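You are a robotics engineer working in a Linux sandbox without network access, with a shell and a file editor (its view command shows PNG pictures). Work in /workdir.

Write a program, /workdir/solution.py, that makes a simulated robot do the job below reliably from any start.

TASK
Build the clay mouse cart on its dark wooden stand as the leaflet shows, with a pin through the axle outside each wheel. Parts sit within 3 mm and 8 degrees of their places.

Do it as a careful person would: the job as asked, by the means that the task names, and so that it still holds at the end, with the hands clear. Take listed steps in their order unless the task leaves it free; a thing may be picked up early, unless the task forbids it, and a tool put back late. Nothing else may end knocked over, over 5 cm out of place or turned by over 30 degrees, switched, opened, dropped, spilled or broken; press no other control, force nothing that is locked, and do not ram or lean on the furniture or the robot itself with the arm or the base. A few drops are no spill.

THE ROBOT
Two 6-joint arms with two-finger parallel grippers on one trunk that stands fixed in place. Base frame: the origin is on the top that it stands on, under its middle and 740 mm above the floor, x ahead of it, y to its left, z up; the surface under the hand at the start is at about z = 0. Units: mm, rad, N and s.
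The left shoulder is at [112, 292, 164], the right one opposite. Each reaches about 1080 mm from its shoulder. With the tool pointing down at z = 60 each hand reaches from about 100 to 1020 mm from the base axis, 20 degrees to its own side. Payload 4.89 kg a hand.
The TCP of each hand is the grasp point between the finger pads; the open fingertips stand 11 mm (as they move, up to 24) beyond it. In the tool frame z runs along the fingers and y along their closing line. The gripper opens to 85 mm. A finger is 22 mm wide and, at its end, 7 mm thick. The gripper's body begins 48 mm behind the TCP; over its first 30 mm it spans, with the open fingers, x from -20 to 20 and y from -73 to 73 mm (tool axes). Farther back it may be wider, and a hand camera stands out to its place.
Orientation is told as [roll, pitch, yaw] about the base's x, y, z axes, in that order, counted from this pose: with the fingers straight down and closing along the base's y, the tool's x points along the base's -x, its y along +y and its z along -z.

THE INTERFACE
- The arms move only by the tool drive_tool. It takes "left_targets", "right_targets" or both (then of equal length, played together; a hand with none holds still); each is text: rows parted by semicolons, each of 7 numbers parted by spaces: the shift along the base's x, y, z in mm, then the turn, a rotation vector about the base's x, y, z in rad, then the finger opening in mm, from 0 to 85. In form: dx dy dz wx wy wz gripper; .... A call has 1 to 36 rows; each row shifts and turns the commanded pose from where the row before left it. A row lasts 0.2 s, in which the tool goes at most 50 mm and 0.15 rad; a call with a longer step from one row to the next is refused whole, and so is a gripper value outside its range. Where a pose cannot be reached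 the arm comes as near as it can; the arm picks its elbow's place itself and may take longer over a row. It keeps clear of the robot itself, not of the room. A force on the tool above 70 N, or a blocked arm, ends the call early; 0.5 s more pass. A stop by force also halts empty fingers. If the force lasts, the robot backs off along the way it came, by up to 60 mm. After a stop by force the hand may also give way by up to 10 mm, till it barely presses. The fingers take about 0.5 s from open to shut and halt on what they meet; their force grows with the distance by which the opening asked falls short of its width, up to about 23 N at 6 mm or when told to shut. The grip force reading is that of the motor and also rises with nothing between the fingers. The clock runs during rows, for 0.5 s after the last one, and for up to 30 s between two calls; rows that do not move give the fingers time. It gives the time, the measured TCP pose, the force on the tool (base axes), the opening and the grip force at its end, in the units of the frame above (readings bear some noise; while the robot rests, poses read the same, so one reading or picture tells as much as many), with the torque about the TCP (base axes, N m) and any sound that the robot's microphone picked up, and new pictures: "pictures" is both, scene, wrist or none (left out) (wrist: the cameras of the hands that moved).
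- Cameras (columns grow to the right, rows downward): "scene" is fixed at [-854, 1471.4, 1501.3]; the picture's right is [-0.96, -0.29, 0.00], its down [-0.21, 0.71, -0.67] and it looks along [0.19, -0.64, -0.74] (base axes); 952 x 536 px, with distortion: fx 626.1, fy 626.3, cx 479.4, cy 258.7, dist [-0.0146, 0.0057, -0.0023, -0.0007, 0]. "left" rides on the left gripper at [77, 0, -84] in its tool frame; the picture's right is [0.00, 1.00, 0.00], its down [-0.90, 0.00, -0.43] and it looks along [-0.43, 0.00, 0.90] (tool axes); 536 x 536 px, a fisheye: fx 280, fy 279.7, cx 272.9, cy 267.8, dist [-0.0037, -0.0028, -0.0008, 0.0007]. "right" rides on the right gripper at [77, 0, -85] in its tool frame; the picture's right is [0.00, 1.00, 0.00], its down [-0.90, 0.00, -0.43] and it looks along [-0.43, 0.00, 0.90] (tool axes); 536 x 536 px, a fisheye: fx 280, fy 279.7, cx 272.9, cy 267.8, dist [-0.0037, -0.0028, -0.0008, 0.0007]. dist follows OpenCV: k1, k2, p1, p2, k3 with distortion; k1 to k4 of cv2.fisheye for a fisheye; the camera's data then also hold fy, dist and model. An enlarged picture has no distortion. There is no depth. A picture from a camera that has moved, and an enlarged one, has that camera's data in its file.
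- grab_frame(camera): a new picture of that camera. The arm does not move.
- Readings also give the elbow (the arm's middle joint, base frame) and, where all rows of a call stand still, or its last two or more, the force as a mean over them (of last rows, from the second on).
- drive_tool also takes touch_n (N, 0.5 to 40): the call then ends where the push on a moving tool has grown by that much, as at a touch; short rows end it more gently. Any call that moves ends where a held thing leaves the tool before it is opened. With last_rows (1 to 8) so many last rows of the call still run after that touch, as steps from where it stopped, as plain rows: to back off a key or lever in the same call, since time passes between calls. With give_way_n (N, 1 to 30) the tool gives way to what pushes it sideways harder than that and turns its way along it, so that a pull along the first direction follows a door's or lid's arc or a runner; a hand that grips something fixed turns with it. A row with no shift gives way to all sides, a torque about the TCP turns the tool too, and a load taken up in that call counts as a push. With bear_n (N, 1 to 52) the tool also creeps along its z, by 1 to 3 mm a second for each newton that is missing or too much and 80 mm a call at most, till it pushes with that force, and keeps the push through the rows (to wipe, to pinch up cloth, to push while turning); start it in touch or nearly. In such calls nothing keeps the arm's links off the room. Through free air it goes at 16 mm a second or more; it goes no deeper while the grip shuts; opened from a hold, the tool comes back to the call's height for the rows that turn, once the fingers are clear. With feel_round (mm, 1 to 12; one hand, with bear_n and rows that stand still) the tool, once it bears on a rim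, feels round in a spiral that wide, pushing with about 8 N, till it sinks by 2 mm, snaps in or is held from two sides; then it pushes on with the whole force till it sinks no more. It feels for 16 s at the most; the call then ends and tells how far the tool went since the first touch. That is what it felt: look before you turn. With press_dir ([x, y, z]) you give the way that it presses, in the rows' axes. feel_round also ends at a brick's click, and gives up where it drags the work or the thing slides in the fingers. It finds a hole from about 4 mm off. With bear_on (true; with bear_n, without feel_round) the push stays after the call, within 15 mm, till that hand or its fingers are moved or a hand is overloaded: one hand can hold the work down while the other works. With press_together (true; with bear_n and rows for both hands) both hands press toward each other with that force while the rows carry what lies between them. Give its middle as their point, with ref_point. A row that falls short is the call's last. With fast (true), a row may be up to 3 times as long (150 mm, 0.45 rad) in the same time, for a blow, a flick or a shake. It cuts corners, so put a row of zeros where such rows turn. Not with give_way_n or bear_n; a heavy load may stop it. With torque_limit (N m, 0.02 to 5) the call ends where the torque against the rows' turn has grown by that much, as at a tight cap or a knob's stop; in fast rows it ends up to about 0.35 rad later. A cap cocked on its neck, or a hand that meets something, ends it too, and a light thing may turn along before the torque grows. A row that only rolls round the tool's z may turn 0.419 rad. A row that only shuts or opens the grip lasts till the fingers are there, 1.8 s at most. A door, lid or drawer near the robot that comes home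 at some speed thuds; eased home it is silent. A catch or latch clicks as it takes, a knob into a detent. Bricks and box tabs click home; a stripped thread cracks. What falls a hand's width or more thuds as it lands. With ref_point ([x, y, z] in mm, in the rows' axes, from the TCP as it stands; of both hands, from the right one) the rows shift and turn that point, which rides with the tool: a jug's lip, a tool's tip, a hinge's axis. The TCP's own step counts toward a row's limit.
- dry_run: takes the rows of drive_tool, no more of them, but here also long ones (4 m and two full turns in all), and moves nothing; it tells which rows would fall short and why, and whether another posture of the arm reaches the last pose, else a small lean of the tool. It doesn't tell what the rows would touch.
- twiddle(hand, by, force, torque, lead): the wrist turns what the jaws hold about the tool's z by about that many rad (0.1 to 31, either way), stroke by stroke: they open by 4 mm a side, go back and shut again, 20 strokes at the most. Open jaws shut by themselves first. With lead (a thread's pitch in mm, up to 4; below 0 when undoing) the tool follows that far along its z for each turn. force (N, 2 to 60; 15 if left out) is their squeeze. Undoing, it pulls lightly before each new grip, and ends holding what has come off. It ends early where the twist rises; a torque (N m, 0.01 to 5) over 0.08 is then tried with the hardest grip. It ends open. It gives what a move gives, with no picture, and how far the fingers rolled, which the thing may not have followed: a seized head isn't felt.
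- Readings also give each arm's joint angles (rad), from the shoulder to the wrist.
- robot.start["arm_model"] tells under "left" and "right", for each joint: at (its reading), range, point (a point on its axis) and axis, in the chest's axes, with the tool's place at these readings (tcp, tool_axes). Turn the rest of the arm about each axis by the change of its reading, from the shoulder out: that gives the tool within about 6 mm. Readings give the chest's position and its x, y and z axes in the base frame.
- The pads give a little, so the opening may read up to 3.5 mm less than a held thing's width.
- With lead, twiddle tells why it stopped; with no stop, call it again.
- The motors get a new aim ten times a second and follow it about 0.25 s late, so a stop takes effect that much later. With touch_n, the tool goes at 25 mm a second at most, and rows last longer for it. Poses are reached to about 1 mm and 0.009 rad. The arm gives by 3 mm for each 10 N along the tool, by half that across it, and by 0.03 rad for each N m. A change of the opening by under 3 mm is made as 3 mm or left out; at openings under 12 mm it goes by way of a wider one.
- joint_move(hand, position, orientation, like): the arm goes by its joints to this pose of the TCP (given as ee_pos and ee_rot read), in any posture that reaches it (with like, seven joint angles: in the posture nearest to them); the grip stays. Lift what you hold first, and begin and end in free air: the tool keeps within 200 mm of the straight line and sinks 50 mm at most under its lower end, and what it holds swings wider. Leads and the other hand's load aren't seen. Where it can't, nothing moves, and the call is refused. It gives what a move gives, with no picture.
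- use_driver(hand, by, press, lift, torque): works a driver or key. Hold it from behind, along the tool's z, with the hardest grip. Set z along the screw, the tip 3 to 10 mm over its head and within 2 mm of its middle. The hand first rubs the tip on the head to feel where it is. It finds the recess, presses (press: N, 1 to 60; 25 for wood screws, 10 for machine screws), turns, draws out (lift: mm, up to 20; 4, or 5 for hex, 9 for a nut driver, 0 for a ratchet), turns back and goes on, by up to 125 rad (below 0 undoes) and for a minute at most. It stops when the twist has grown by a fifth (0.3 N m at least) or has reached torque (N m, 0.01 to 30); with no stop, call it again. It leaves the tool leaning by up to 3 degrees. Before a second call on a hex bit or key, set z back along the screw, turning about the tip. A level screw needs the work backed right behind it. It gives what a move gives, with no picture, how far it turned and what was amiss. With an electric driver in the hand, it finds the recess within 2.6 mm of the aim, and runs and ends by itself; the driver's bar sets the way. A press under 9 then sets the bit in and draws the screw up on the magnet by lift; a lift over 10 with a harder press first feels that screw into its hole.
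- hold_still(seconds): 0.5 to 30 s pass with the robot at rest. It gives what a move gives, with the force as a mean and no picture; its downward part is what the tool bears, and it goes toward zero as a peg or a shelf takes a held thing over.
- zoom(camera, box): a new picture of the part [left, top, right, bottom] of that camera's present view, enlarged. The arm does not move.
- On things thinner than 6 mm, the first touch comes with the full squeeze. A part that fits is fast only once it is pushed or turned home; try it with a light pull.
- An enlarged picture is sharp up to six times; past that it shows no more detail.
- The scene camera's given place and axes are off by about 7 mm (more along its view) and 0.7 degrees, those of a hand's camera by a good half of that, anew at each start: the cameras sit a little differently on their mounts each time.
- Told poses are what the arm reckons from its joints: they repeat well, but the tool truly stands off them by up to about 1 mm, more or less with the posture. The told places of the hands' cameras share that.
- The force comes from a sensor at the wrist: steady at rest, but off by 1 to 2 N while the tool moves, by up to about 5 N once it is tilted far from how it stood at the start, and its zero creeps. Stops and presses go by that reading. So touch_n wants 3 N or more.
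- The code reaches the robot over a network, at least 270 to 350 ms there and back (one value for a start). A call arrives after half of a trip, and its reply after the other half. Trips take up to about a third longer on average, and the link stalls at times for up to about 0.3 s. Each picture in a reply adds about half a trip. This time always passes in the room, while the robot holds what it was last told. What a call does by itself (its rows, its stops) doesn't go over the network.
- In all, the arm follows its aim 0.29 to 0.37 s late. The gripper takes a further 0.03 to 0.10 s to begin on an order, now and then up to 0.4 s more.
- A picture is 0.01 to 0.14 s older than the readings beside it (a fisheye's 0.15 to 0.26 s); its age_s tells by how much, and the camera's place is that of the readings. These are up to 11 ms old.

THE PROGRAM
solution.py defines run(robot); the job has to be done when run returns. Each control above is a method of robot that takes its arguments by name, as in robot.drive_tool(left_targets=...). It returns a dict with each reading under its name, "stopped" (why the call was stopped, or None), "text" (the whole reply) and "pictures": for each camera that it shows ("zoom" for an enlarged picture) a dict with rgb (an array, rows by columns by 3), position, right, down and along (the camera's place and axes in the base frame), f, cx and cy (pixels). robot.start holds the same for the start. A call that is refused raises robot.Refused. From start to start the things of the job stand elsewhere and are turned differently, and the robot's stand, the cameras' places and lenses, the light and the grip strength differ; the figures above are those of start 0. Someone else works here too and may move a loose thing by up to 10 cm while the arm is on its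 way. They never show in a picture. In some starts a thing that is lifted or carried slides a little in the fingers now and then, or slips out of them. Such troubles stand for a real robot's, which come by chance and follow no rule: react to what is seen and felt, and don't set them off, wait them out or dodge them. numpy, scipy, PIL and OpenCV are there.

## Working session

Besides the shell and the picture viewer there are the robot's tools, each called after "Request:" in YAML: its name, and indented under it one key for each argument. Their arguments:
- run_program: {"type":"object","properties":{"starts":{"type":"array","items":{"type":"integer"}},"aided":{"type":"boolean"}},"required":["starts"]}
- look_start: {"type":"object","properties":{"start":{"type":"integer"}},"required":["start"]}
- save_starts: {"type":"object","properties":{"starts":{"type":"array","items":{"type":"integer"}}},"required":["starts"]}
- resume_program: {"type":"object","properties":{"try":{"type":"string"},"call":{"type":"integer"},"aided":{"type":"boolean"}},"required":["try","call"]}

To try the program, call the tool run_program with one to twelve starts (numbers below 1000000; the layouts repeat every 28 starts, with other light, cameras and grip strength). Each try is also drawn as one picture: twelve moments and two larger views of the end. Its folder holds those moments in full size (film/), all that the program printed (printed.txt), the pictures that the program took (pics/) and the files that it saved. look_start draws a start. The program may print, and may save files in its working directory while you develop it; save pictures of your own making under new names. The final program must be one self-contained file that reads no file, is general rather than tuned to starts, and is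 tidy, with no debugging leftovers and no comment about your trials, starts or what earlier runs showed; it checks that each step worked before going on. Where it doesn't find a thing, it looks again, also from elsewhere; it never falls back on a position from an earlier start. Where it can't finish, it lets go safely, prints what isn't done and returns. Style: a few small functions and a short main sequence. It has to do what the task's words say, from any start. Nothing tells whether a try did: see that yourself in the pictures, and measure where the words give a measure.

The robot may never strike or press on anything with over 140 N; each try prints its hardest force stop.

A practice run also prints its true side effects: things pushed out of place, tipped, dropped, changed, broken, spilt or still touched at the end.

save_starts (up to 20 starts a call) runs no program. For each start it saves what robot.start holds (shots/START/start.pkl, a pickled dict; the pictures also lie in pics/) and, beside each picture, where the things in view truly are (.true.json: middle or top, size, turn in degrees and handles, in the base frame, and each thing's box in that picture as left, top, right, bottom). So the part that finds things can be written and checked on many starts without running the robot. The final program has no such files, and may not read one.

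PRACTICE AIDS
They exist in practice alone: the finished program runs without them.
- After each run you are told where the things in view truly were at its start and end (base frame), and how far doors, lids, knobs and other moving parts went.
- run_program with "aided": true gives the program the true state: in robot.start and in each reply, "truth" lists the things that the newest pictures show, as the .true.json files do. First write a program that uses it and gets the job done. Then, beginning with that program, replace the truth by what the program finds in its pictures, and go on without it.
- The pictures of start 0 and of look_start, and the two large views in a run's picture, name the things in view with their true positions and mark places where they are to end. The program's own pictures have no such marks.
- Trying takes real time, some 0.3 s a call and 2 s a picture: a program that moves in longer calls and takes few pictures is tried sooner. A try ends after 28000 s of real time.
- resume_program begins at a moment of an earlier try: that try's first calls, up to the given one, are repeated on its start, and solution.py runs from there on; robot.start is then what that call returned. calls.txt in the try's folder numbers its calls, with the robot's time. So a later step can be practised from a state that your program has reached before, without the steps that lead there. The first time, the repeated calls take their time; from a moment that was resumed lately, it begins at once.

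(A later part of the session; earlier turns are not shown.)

View /workdir/pics/m_right2.png

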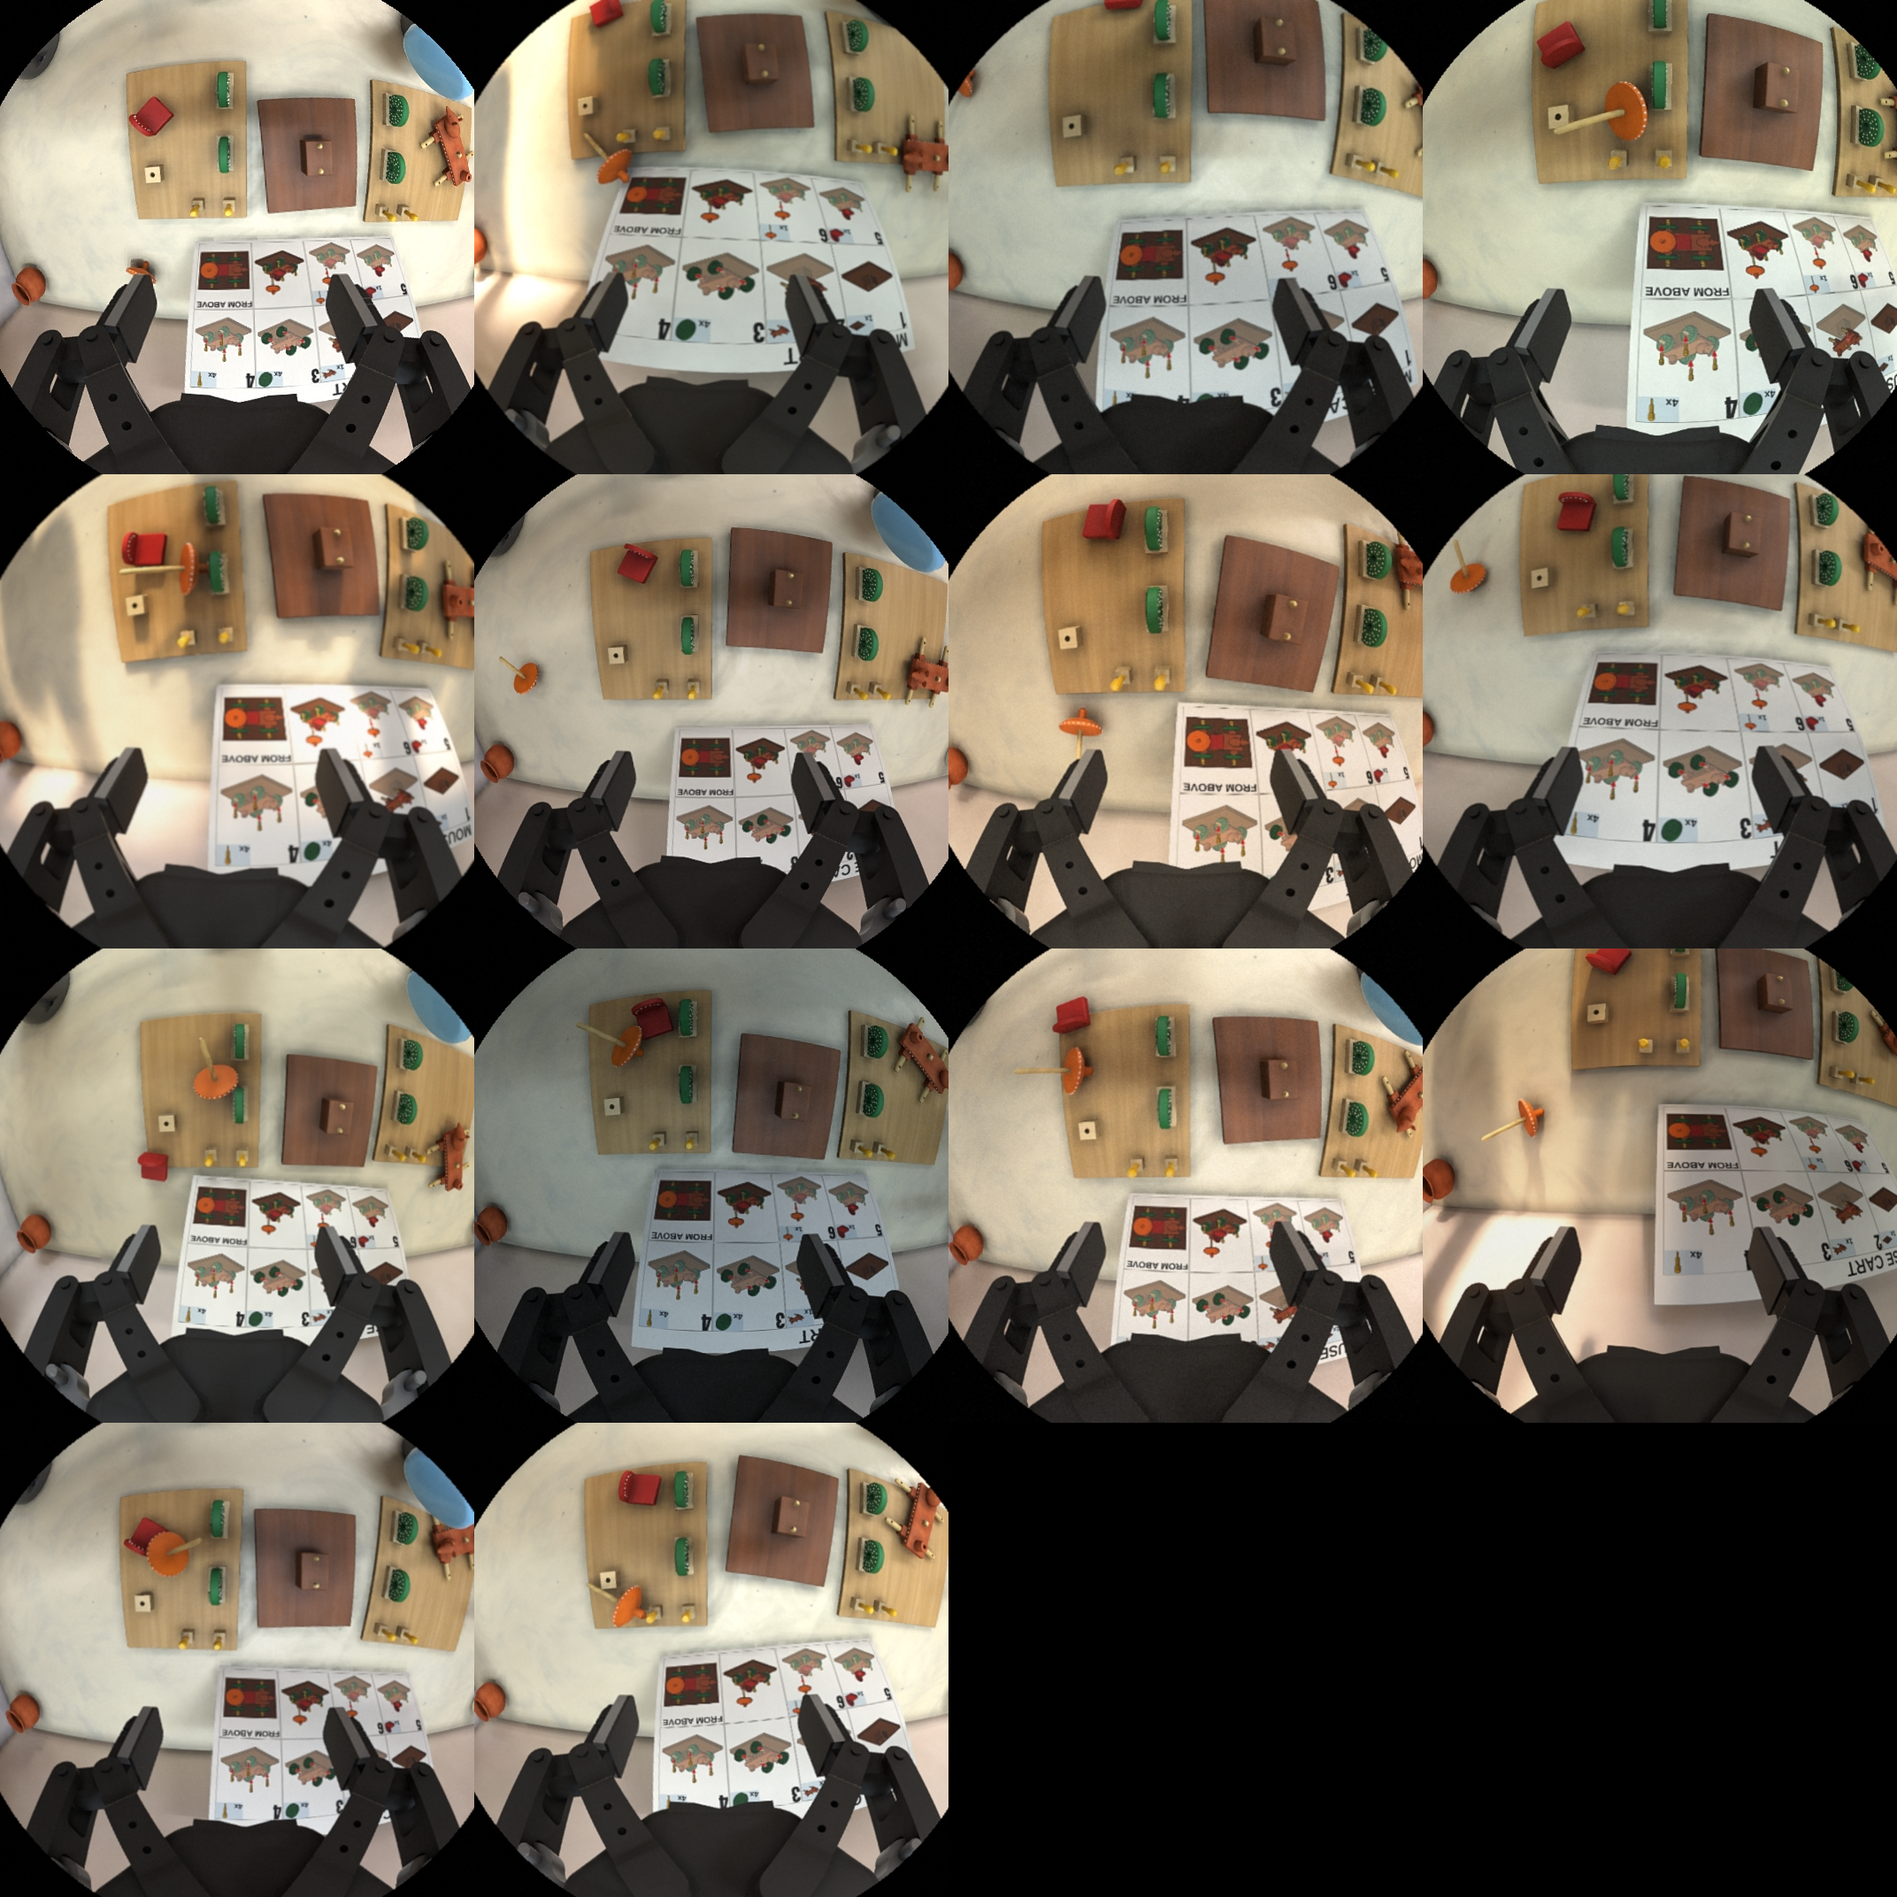

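```bash
mkdir -p /workdir/dev; cd /workdir; cat > dev/lib0.py <<'E'
import pickle, time, os
import numpy as np, cv2
from scipy.spatial.transform import Rotation as Rot
DOWN = np.diag([-1.0, 1.0, -1.0])
def rpy(r,p,y): return Rot.from_euler('xyz',[r,p,y]).as_matrix()@DOWN
def ori(yaw=0,pitch=0,roll=0): return rpy(np.radians(roll),np.radians(pitch),np.radians(yaw))
class Bot:
    def __init__(s,robot):
        s.r=robot; s.last=robot.start; s.g={'left':85.,'right':85.}; s.n=0
    def pose(s,h):
        return np.array(s.last[h+'_ee_pos'],float), rpy(*s.last[h+'_ee_rot'])
    def rows(s,h,p,R,g=None,step=40,ang=0.13):
        p0,R0=s.pose(h)
        if g is not None: s.g[h]=g
        d=np.array(p,float)-p0; w=Rot.from_matrix(R@R0.T).as_rotvec()
        n=int(max(1,np.ceil(np.linalg.norm(d)/step),np.ceil(np.linalg.norm(w)/ang)))
        return [list(d/n)+list(w/n)+[s.g[h]]]*n
    def drive(s,h,rows,**k):
        for i in range(0,len(rows),36):
            t=';'.join(' '.join('%.5f'%v for v in r) for r in rows[i:i+36])
            s.last=s.r.drive_tool(**{h+'_targets':t},**k)
        return s.last
    def go(s,h,p,R,g=None,step=40,**k):
        o=s.drive(h,s.rows(h,p,R,g,step),**k)
        q,Q=s.pose(h)
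        print('go',h,np.round(p,1),'err',np.round(q-p,1),np.round(np.degrees(Rot.from_matrix(Q@R.T).as_rotvec()),2),o['stopped'],'t',o['time'])
        return o
    def save(s,name,o):
        pickle.dump(o,open(f'{s.n:03d}_{name}.pkl','wb')); s.n+=1
    def shot(s,h,name):
        o=s.r.grab_frame(camera=h); o['pose']=s.pose(h); s.save(name,o); return o
    def zoom(s,h,box,name):
        o=s.r.zoom(camera=h,box=[int(v) for v in box]); o['pose']=s.pose(h); s.save(name,o); return o
def project(c,P):
    d=np.atleast_2d(P)-c['position']
    x,y,z=d@c['right'],d@c['down'],d@c['along']
    if c.get('model')=='fisheye':
        r=np.hypot(x,y); th=np.arctan2(r,z); k=c['dist']
        td=th*(1+k[0]*th**2+k[1]*th**4+k[2]*th**6+k[3]*th**8)
        return np.c_[c['cx']+c['f']*td*x/r,c['cy']+c['fy']*td*y/r]
    return np.c_[c['cx']+c['f']*x/z,c['cy']+c.get('fy',c['f'])*y/z]
E
cat > dev/e1.py <<'E'
def run(robot):
    b=Bot(robot)
    print(robot.start.keys()); print(robot.start['truth'])
    print([m for m in dir(robot) if not m.startswith('_')])
    b.go('left',[400,600,350],ori())
    b.go('right',[400,164,300],ori())
    b.go('right',[450,164,300],ori(0,-35))
    o=b.shot('right','leaf'); print(o['text']); print(o.keys())
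    c=o['pictures']['right']
    for y in (60,164,270):
        for (x,z) in ((620,190),(550,70)):
            u,v=project(c,[x,y,z])[0]
            o=b.zoom('right',[u-80,v-80,u+80,v+80],'leafz')
    print(o['text']); print({k:(v if k!='rgb' else v.shape) for k,v in o['pictures']['zoom'].items()})
    o=b.zoom('right',[100,100,436,436],'big')
    print({k:(v if k!='rgb' else v.shape) for k,v in o['pictures']['zoom'].items()})
    o=b.zoom('right',[100,100,436,268],'big')
    print({k:(v if k!='rgb' else v.shape) for k,v in o['pictures']['zoom'].items()})
    o=b.zoom('right',[0,0,536,536],'big')
    print({k:(v if k!='rgb' else v.shape) for k,v in o['pictures']['zoom'].items()})
E
cat dev/lib0.py dev/e1.py > solution.py
```

```text
(no output)
```

Request:
run_program:
  starts: [2]
  aided: true

```text
start 2: the program ran to its end; ended at 11 s after 13 calls; force stops 0; side effects: none; picture: runs/004_start2/film.png
truly, at the start (base frame, mm): wooden cart stand middle [340.0, 158.0, 35.0], turned -92.0 degrees; cart body middle [322.0, 453.0, 48.0], turned -20.0 degrees; green wheel middle [363.0, 307.0, 41.0], turned 178.0 degrees; yellow pin middle [453.0, 355.0, 42.0], turned -92.0 degrees; green wheel middle [338.0, 6.0, 41.0], turned 177.0 degrees; yellow pin middle [427.0, 6.0, 42.0], turned -93.0 degrees; green wheel middle [258.0, 310.0, 41.0], turned 178.0 degrees; yellow pin middle [452.0, 300.0, 42.0], turned -92.0 degrees; green wheel middle [234.0, 11.0, 41.0], turned 177.0 degrees; yellow pin middle [425.0, -49.0, 42.0], turned -93.0 degrees; red throne middle [218.0, -55.0, 38.0], turned 117.0 degrees; orange parasol middle [526.0, -112.0, 46.0], turned -7.0 degrees; cart body board middle [345.0, 418.0, 16.0], turned -92.0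 degrees; leaflet middle [605.0, 164.0, 133.0], turned -90.0 degrees; parasol board middle [314.0, -63.0, 17.0], turned -93.0 degrees; cloth middle [326.0, 752.0, 26.0], its own corners [[323.0, 753.0, 1.0], [283.0, 845.0, 10.0], [275.0, 702.0, 16.0], [271.0, 649.0, 1.0]], 20% lying open
truly, at the end (base frame, mm): wooden cart stand middle [340.0, 158.0, 35.0], turned -92.0 degrees; cart body middle [322.0, 453.0, 48.0], turned -20.0 degrees; green wheel middle [363.0, 307.0, 41.0], turned 178.0 degrees; yellow pin middle [453.0, 355.0, 42.0], turned -92.0 degrees; green wheel middle [338.0, 6.0, 41.0], turned 177.0 degrees; yellow pin middle [427.0, 6.0, 42.0], turned -93.0 degrees; green wheel middle [258.0, 310.0, 41.0], turned 178.0 degrees; yellow pin middle [452.0, 300.0, 42.0], turned -92.0 degrees; green wheel middle [234.0, 11.0, 41.0], turned 177.0 degrees; yellow pin middle [425.0, -49.0, 42.0], turned -93.0 degrees; red throne middle [218.0, -55.0, 38.0], turned 117.0 degrees; orange parasol middle [526.0, -112.0, 46.0], turned -7.0 degrees; leaflet middle [605.0, 164.0, 133.0], turned -90.0 degrees; cloth middle [326.0, 752.0, 26.0], its own corners [[323.0, 753.0, 1.0], [283.0, 845.0, 10.0], [275.0, 702.0, 16.0], [271.0, 649.0, 1.0]], 20% lying open; parasol board middle [314.0, -63.0, 17.0], turned -93.0 degrees; cart body board middle [345.0, 418.0, 16.0], turned -92.0 degrees
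me': 'yellow pin', 'centre': [425.0, -49.0, 42.0], 'size': [13.0, 13.0, 56.0], 'yaw': -93.0, 'tilt': 0, 'foot_top_z': [14.0, 70.0]}, {'name': 'red throne', 'centre': [218.0, -55.0, 38.0], 'size': [50.0, 50.0, 52.0], 'yaw': 117.0, 'tilt': 0, 'foot_top_z': [12.0, 64.0]}, {'name': 'orange parasol', 'centre': [526.0, -112.0, 46.0], 'size': [72.0, 72.0, 124.0], 'yaw': -7.0, 'tilt': 135, 'foot_top_z': [-31.0, 124.0]}, {'name': 'cart body board', 'centre': [345.0, 418.0, 16.0], 'size': [290.0, 280.0, 32.0], 'yaw': -92.0, 'tilt': 0, 'foot_top_z': [0.0, 32.0]}, {'name': 'leaflet', 'centre': [605.0, 164.0, 133.0], 'size': [420.0, 193.0, 265.0], 'yaw': -90.0, 'tilt': 0, 'foot_top_z': [0.0, 265.0]}, {'name': 'parasol board', 'centre': [314.0, -63.0, 17.0], 'size': [210.0, 280.0, 34.0], 'yaw': -93.0, 'tilt': 0, 'foot_top_z': [0.0, 34.0]}, {'name': 'cloth', 'centre': [326.0, 752.0, 26.0], 'corners': [[271.0, 649.0, 1.0], [290.0, 622.0, 15.0], [388.0, 761.0, 33.0], [283.0, 845.0, 10.0]], 'top_z': 83.0, 'own_corners': [[323.0, 753.0, 1.0], [283.0, 845.0, 10.0], [275.0, 702.0, 16.0], [271.0, 649.0, 1.0]], 'lies_open': 0.2}]
['Refused', 'start']
go left [400 600 350] err [-0.8  0.7  0.3] [-0.11 -0.11 -0.  ] None t 1.6
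go right [400 164 300] err [-0.4  0.  -0.2] [-0.23  0.11  0.  ] None t 3.4
go right [450 164 300] err [ 0.9 -0.5  0.4] [0.23 0.11 0.05] None t 5.3
taken
dict_keys(['stopped', 'text', 'taken', 'truth', 'pictures', 'pose'])
2.34 times; it has an f, cx and cy of its own
{'position': array([339.4, 163.8, 324.6]), 'right': array([-0.0011,  1.    ,  0.0045]), 'down': array([ 0.4925, -0.0033,  0.8703]), 'along': array([ 0.8703,  0.0031, -0.4925]), 'f': 655.1, 'cx': -10.8, 'cy': 582.2, 'age_s': 0.193, 'rgb': (536, 536, 3)}
{'position': array([339.4, 163.8, 324.6]), 'right': array([-0.0011,  1.    ,  0.0045]), 'down': array([ 0.4925, -0.0033,  0.8703]), 'along': array([ 0.8703,  0.0031, -0.4925]), 'f': 327.4, 'cx': 278.4, 'cy': 267.3, 'age_s': 0.195, 'rgb': (536, 536, 3)}
{'position': array([339.5, 163.8, 324.6]), 'right': array([-0.001 ,  1.    ,  0.0045]), 'down': array([ 0.4925, -0.0034,  0.8702]), 'along': array([ 0.8703,  0.0031, -0.4925]), 'f': 331.3, 'cx': 278.5, 'cy': 403.0, 'age_s': 0.183, 'rgb': (536, 536, 3)}
{'position': array([339.5, 163.8, 324.6]), 'right': array([-0.0011,  1.    ,  0.0045]), 'down': array([ 0.4925, -0.0033,  0.8703]), 'along': array([ 0.8703,  0.0031, -0.4925]), 'f': 125.0, 'cx': 267.8, 'cy': 267.8, 'age_s': 0.202, 'rgb': (536, 536, 3)}
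```

```bash
cd /workdir; ls -R runs/004_start2 | head -80; cat runs/004_start2/calls.txt; python3 -c "
from PIL import Image
import glob
fs=sorted(glob.glob('runs/004_start2/pics/*.png'))
print(fs)
"
```

```text
runs/004_start2:
000_leaf.pkl
001_leafz.pkl
002_leafz.pkl
003_leafz.pkl
004_leafz.pkl
005_leafz.pkl
006_leafz.pkl
007_big.pkl
008_big.pkl
009_big.pkl
calls.txt
film
film.png
pics
printed.txt
solution.py

runs/004_start2/film:
00_0s.png
01_0s.png
02_5s.png
03_5s.png
04_5s.png
05_5s.png
06_10s.png
07_10s.png
08_10s.png
09_10s.png
10_11s.png
11_11s.png

runs/004_start2/pics:
000_left.json
000_left.png
000_right.json
000_right.png
000_scene.json
000_scene.png
005_right.json
005_right.png
006_zoom.json
006_zoom.png
007_zoom.json
007_zoom.png
008_zoom.json
008_zoom.png
009_zoom.json
009_zoom.png
010_zoom.json
010_zoom.png
011_zoom.json
011_zoom.png
012_zoom.json
012_zoom.png
013_zoom.json
013_zoom.png
014_zoom.json
014_zoom.png
1 1.6 s drive_tool
2 3.4 s drive_tool
3 5.3 s drive_tool
4 5.7 s grab_frame
5 6.2 s zoom
6 6.7 s zoom
7 7.2 s zoom
8 7.7 s zoom
9 8.2 s zoom
10 8.8 s zoom
11 9.3 s zoom
12 9.8 s zoom
13 10.4 s zoom
['runs/004_start2/pics/000_left.png', 'runs/004_start2/pics/000_right.png', 'runs/004_start2/pics/000_scene.png', 'runs/004_start2/pics/005_right.png', 'runs/004_start2/pics/006_zoom.png', 'runs/004_start2/pics/007_zoom.png', 'runs/004_start2/pics/008_zoom.png', 'runs/004_start2/pics/009_zoom.png', 'runs/004_start2/pics/010_zoom.png', 'runs/004_start2/pics/011_zoom.png', 'runs/004_start2/pics/012_zoom.png', 'runs/004_start2/pics/013_zoom.png', 'runs/004_start2/pics/014_zoom.png']
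```

```bash
cd /workdir; cat > mont.py <<'E'
import sys
from PIL import Image, ImageDraw
out=sys.argv[1]; cols=int(sys.argv[2]); size=int(sys.argv[3]); rot=int(sys.argv[4]); fs=sys.argv[5:]
rows=(len(fs)+cols-1)//cols
im=Image.new('RGB',(size*cols,size*rows))
for i,f in enumerate(fs):
    a=Image.open(f).convert('RGB').rotate(rot); a.thumbnail((size,size)) if max(a.size)>=size else None
    if max(a.size)<size: a=a.resize((size,size*a.size[1]//a.size[0]),Image.BICUBIC)
    ImageDraw.Draw(a).text((3,3),f.split('/')[-1],fill=(255,0,255))
    im.paste(a,((i%cols)*size,(i//cols)*size))
im.save(out)
E
cd runs/004_start2/pics; python3 /workdir/mont.py /workdir/pics/a.png 3 536 180 010_zoom.png 008_zoom.png 006_zoom.png 011_zoom.png 009_zoom.png 007_zoom.png 005_right.png 012_zoom.png 013_zoom.png
```

```text
(no output)
```

View /workdir/pics/a.png

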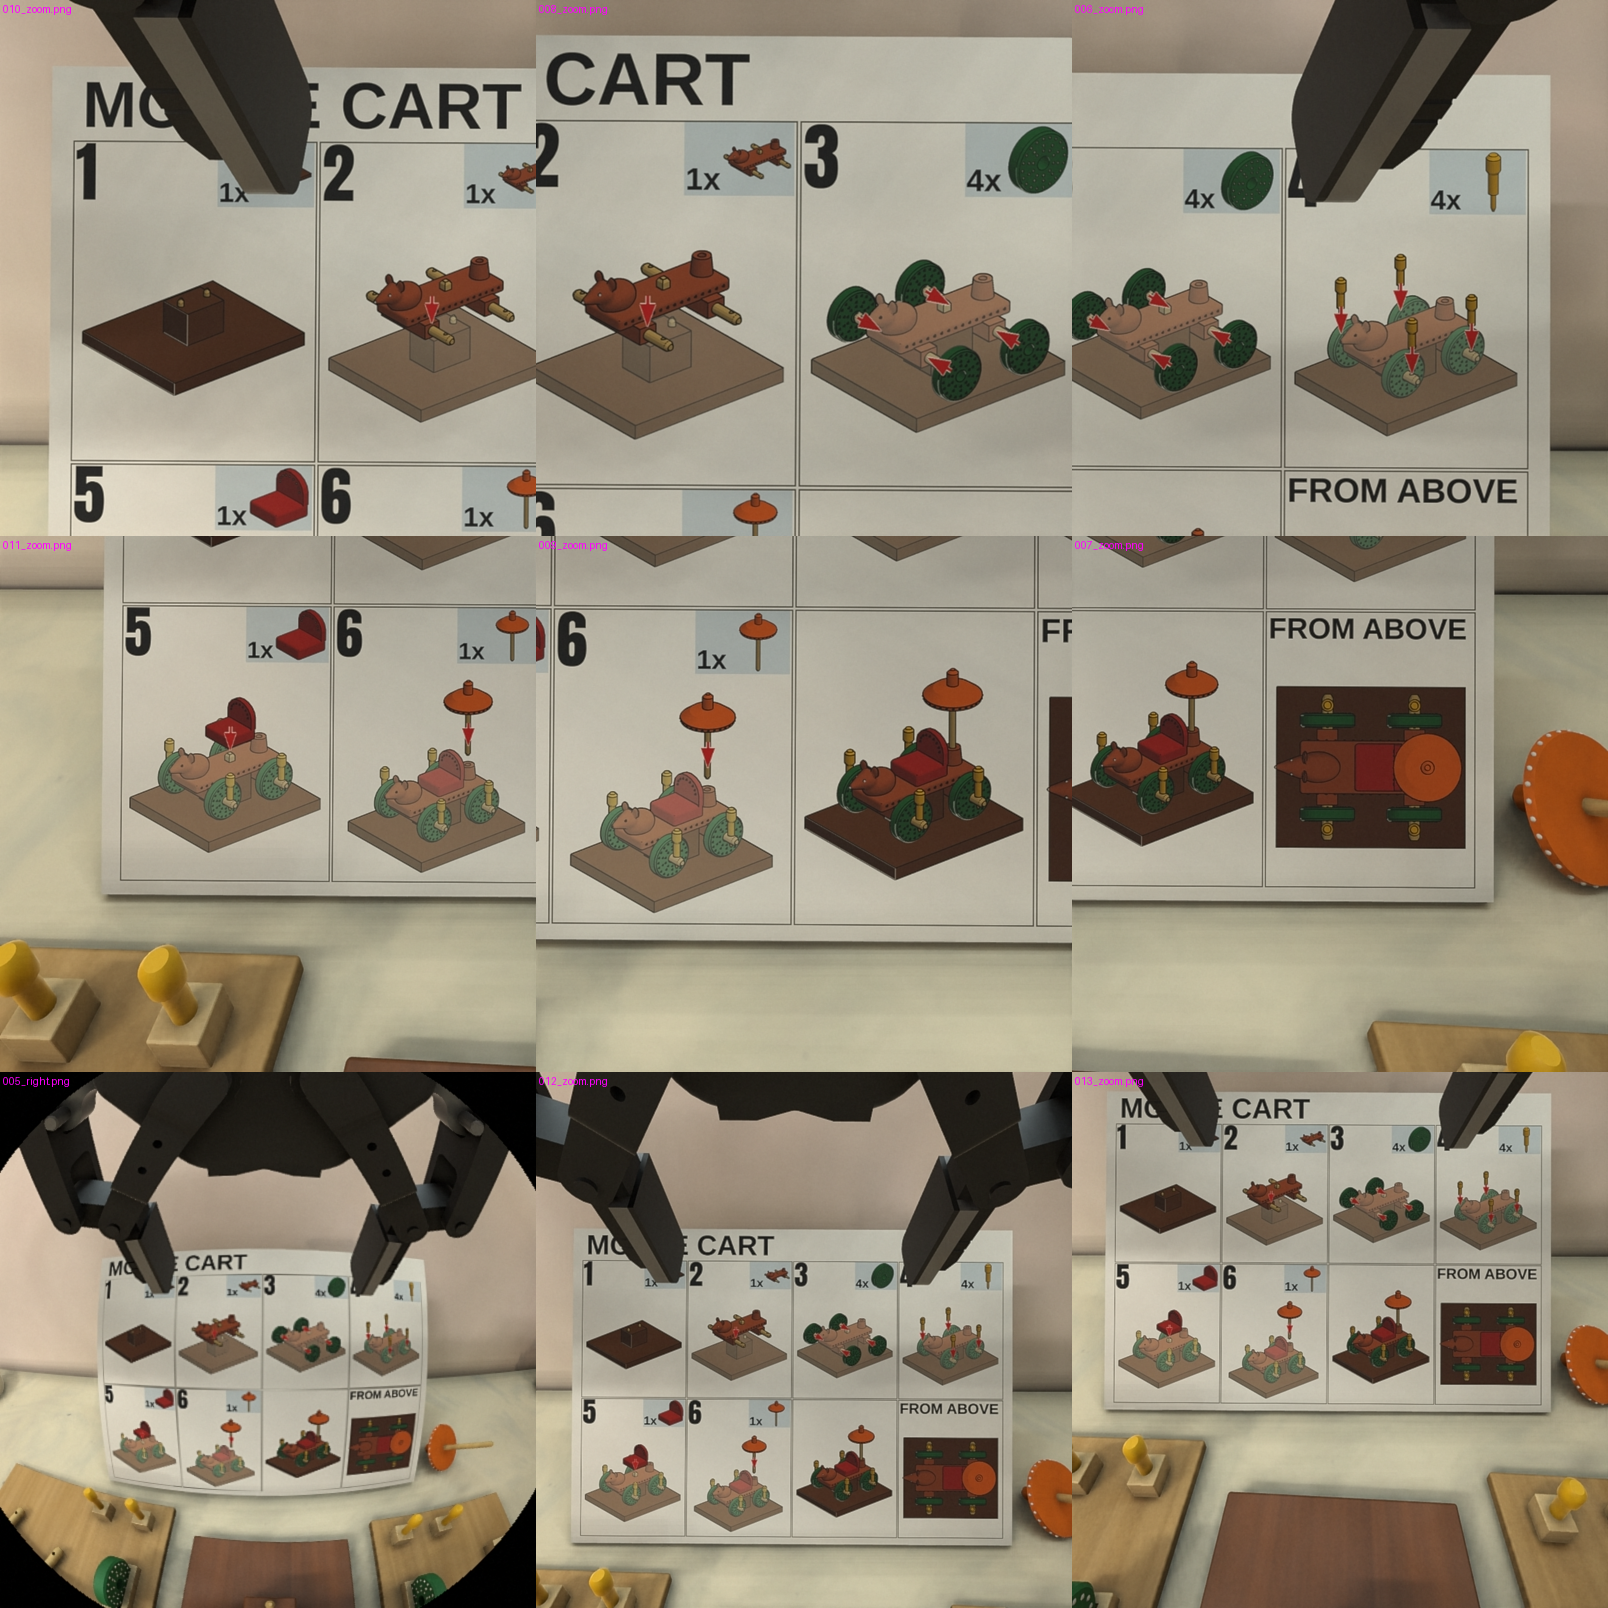

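View /workdir/runs/004_start2/film.png

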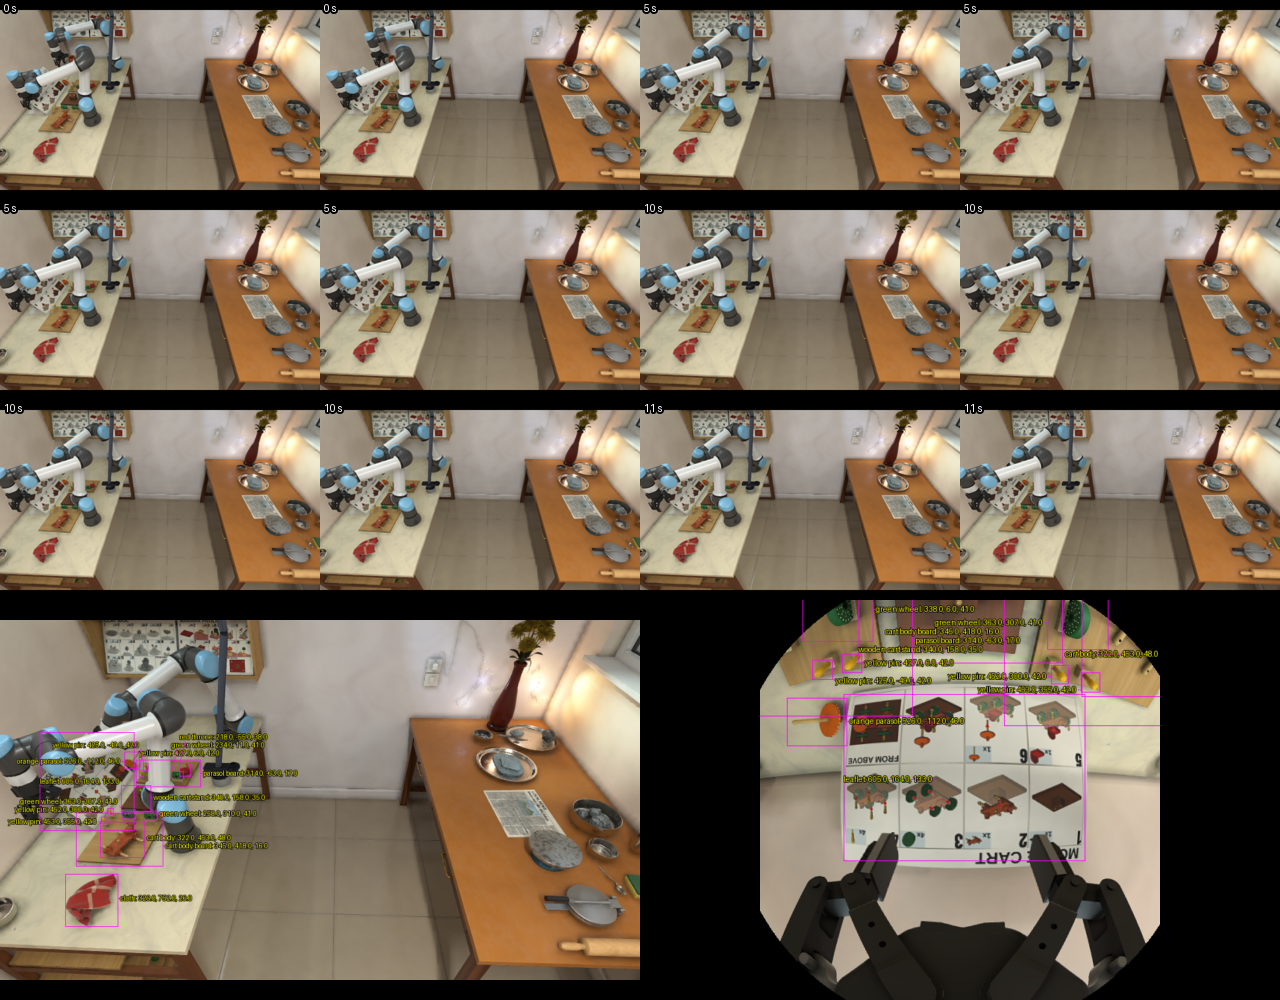

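```bash
cd /workdir; cat >> dev/lib0.py <<'E'
CAMP=np.array([77,0,-84.5]); CAMD=np.array([-0.431,0,0.902])
def look_pose(P,R,dist):
    return np.array(P,float)-R@(CAMP+CAMD*dist)
def cam_of(b,h):
    c=dict(b.r.start['pictures'][h]); s=b.r.start
    p0=np.array(s[h+'_ee_pos']); R0=rpy(*s[h+'_ee_rot']); p,R=b.pose(h); T=R@R0.T
    c['position']=p+T@(c['position']-p0)
    for k in ('right','down','along'): c[k]=T@c[k]
    return c
def zoom_at(b,h,P,size,name):
    c=cam_of(b,h); u,v=project(c,P)[0]; r=c['f']*np.arctan(size/2/np.linalg.norm(np.array(P)-c['position']))
    r=max(r,8)
    return b.zoom(h,[max(0,u-r),max(0,v-r),min(536,u+r),min(536,v+r)],name)
def T(o,name): return [t for t in o['truth'] if t['name']==name]
E
cat > dev/e2.py <<'E'
def run(robot):
    b=Bot(robot)
    b.go('left',[350,620,350],ori())
    b.go('right',[400,60,300],ori())
    b.go('right',[450,100,260],ori(0,-35))
    for y,x,z in ((20,550,68),(115,550,68),(305,620,180),(20,620,180),(210,620,180),(115,620,180),(305,550,70)):
        zoom_at(b,'right',[x,y,z],100,'leaf')
    # stand
    b.go('right',[400,100,300],ori())
    for yaw,pitch in ((0,25.5),(0,-20),(90,-20),(90,25.5)):
        R=ori(yaw,pitch); P=[340,158,60]
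        b.go('right',look_pose(P,R,230),R)
        zoom_at(b,'right',P,110,'stand')
    b.go('right',[400,0,300],ori())
    for P,size,views in (([338,6,41],90,((0,25.5),(90,-25),(0,-20))),([427,6,42],70,((0,-25),(90,-25))),([218,-55,38],80,((0,25.5),(90,-25),(150,-25),(-60,-25))),([526,-112,46],140,((0,25.5),(0,-25),(-45,-25)))):
        for yaw,pitch in views:
            R=ori(yaw,pitch)
            b.go('right',look_pose(P,R,260),R)
            zoom_at(b,'right',P,size,'part')
    b.go('right',[400,-150,300],ori())
    P=np.array([322,453,48.])
    for yaw,pitch in ((-20,25.5),(70,25.5),(70,-25),(-20,-25),(-110,-25)):
        R=ori(yaw,pitch)
        b.go('left',look_pose(P,R,260),R)
        zoom_at(b,'left',P,190,'body')
        for s in (-1,1):
            zoom_at(b,'left',P+s*45*np.array([np.cos(np.radians(70)),np.sin(np.radians(70)),0]),100,'body')
E
cat dev/lib0.py dev/e2.py > solution.py
```

```text
(no output)
```

Request:
run_program:
  starts: [2]

```text
start 2: the program ran to its end; ended at 85 s after 65 calls; force stops 0; side effects: none; picture: runs/005_start2/film.png
truly, at the start (base frame, mm): wooden cart stand middle [340.0, 158.0, 35.0], turned -92.0 degrees; cart body middle [322.0, 453.0, 48.0], turned -20.0 degrees; green wheel middle [363.0, 307.0, 41.0], turned 178.0 degrees; yellow pin middle [453.0, 355.0, 42.0], turned -92.0 degrees; green wheel middle [338.0, 6.0, 41.0], turned 177.0 degrees; yellow pin middle [427.0, 6.0, 42.0], turned -93.0 degrees; green wheel middle [258.0, 310.0, 41.0], turned 178.0 degrees; yellow pin middle [452.0, 300.0, 42.0], turned -92.0 degrees; green wheel middle [234.0, 11.0, 41.0], turned 177.0 degrees; yellow pin middle [425.0, -49.0, 42.0], turned -93.0 degrees; red throne middle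 [218.0, -55.0, 38.0], turned 117.0 degrees; orange parasol middle [526.0, -112.0, 46.0], turned -7.0 degrees; cart body board middle [345.0, 418.0, 16.0], turned -92.0 degrees; leaflet middle [605.0, 164.0, 133.0], turned -90.0 degrees; parasol board middle [314.0, -63.0, 17.0], turned -93.0 degrees; cloth middle [326.0, 752.0, 26.0], its own corners [[323.0, 753.0, 1.0], [283.0, 845.0, 10.0], [275.0, 702.0, 16.0], [271.0, 649.0, 1.0]], 20% lying open
truly, at the end (base frame, mm): wooden cart stand middle [340.0, 158.0, 35.0], turned -92.0 degrees; cart body middle [322.0, 453.0, 48.0], turned -20.0 degrees; green wheel middle [363.0, 307.0, 41.0], turned 178.0 degrees; yellow pin middle [453.0, 355.0, 42.0], turned -92.0 degrees; green wheel middle [338.0, 6.0, 41.0], turned 177.0 degrees; yellow pin middle [427.0, 6.0, 42.0], turned -93.0 degrees; green wheel middle [258.0, 310.0, 41.0], turned 178.0 degrees; yellow pin middle [452.0, 300.0, 42.0], turned -92.0 degrees; green wheel middle [234.0, 11.0, 41.0], turned 177.0 degrees; yellow pin middle [425.0, -49.0, 42.0], turned -93.0 degrees; red throne middle [218.0, -55.0, 38.0], turned 117.0 degrees; orange parasol middle [526.0, -112.0, 46.0], turned -7.0 degrees; parasol board middle [314.0, -63.0, 17.0], turned -93.0 degrees; cart body board middle [345.0, 418.0, 16.0], turned -92.0 degrees; cloth middle [326.0, 752.0, 26.0], its own corners [[323.0, 753.0, 1.0], [283.0, 845.0, 10.0], [275.0, 702.0, 16.0], [271.0, 649.0, 1.0]], 20% lying open; leaflet middle [605.0, 164.0, 133.0], turned -90.0 degrees
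go left [350 620 350] err [-0.4 -0.8  0. ] [-0.11 -0.11 -0.  ] None t 1.8
go right [400  60 300] err [-0.2 -0.1 -0.4] [-0.11  0.11  0.  ] None t 3.2
go right [450 100 260] err [-0.2 -0.3  1. ] [0.28 0.16 0.02] None t 5.2
go right [400 100 300] err [ 0.3  0.2 -0.6] [-0.23 -0.17  0.11] None t 10.8
go right [373.  158.  180.5] err [-0.2 -0.2  0.4] [ 0.   -0.18  0.  ] None t 12.6
go right [277.1 158.  168. ] err [-0.1 -0.1  0.8] [ 0.05  0.18 -0.1 ] None t 15.4
go right [340.   95.1 168. ] err [-0.7  0.7 -1. ] [ 0.17 -0.16  0.24] None t 19.5
go right [340.  191.  180.5] err [ 0.  -0.4 -0.4] [-0.23  0.21 -0.09] None t 22.4
go right [400   0 300] err [-0.4 -0.6 -0.4] [ 0.11 -0.17 -0.11] None t 26.5
go right [370.9   6.  191.5] err [-0.5 -0.2 -0.1] [-0.21 -0.06  0.27] None t 28.2
go right [338.  -89.2 162.1] err [1.  0.1 0.2] [-0.19 -0.1   0.08] None t 32.6
go right [253.7   6.  170. ] err [-1.3 -0.4 -0.4] [ 0.22  0.   -0.15] None t 36.6
go right [331.8   6.  163.1] err [0.9 0.5 1. ] [ 0.36  0.19 -0.12] None t 38.5
go right [427.  -89.2 163.1] err [ 0.3 -0.9 -0.5] [ 0.38 -0.21  0.09] None t 42.5
go right [250.9 -55.  188.5] err [-0.2  0.2 -1.3] [-0.1   0.11  0.05] None t 46.8
go right [ 218.  -150.2  159.1] err [28.5 47.4 12.4] [-19.09  19.66 -40.61] stopped in row 9 (right hand): the arm was blocked (forearm on something outside); the commanded pose is now the measured one t 50.8
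go right [ 300.4 -102.6  159.1] err [ 0.9 -0.7 -0.6] [ 0.22 -0.15 -0.12] None t 55.0
go right [170.4  27.4 159.1] err [ 67.6 -66.4  -0.6] [  0.4   -0.75 -79.23] None t 58.7
go right [ 558.9 -112.   196.5] err [-320.9   72.9  -38. ] [ -59.64  -22.93 -128.5 ] None t 60.4
go right [ 430.8 -112.   167.1] err [-192.9   73.9   -8.7] [   0.58   -1.29 -138.83] None t 62.2
go right [458.7 -44.7 167.1] err [-220.8    6.6   -8.7] [ 4.000e-02 -1.110e+00 -9.388e+01] None t 63.9
go right [ 400 -150  300] err [-162.3  112.2 -140.3] [ -28.91  -12.86 -135.92] None t 65.7
go left [353.  441.7 198.5] err [-0.4 -0.9 -0.2] [ 0.17  0.18 -0.16] None t 67.8
go left [333.3 484.  198.5] err [ 0.1  0.8 -0.1] [ 0.22 -0.08  0.19] None t 72.9
go left [289.4 363.6 169.1] err [-0.1 -0.2 -0.2] [-0.09 -0.19 -0.31] None t 76.9
go left [232.6 485.6 169.1] err [ 39.9 -86.2   0.2] [ 0.13  0.17 63.04] None t 80.4
go left [354.6 542.4 169.1] err [ -82.1 -142.9    0.3] [2.8000e-01 4.0000e-02 1.5316e+02] None t 83.1
```

```bash
cd /workdir/runs/005_start2; ls film pics | tr '\n' ' '; python3 /workdir/mont.py /workdir/pics/a.png 4 536 180 $(ls pics/*zoom.png | head -16); python3 /workdir/mont.py /workdir/pics/b.png 4 536 180 $(ls pics/*zoom.png | tail -n +17 | head -16)
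```

```text
film: 00_0s.png 01_5s.png 02_16s.png 03_22s.png 04_28s.png 05_37s.png 06_51s.png 07_59s.png 08_64s.png 09_69s.png 10_80s.png 11_85s.png  pics: 000_left.json 000_left.png 000_right.json 000_right.png 000_scene.json 000_scene.png 005_zoom.json 005_zoom.png 006_zoom.json 006_zoom.png 007_zoom.json 007_zoom.png 008_zoom.json 008_zoom.png 009_zoom.json 009_zoom.png 010_zoom.json 010_zoom.png 011_zoom.json 011_zoom.png 015_zoom.json 015_zoom.png 017_zoom.json 017_zoom.png 020_zoom.json 020_zoom.png 023_zoom.json 023_zoom.png 027_zoom.json 027_zoom.png 029_zoom.json 029_zoom.png 032_zoom.json 032_zoom.png 034_zoom.json 034_zoom.png 037_zoom.json 037_zoom.png 039_zoom.json 039_zoom.png 042_zoom.json 042_zoom.png 044_zoom.json 044_zoom.png 047_zoom.json 047_zoom.png 049_zoom.json 049_zoom.png 051_zoom.json 051_zoom.png 054_zoom.json 054_zoom.png 057_zoom.json 057_zoom.png 058_zoom.json 058_zoom.png 059_zoom.json 059_zoom.png 062_zoom.json 062_zoom.png 063_zoom.json 063_zoom.png 064_zoom.json 064_zoom.png 067_zoom.json 067_zoom.png 068_zoom.json 068_zoom.png 069_zoom.json 069_zoom.png 072_zoom.json 072_zoom.png 073_zoom.json 073_zoom.png 074_zoom.json 074_zoom.png 076_zoom.json 076_zoom.png 077_zoom.json 077_zoom.png 078_zoom.json 078_zoom.png 
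```

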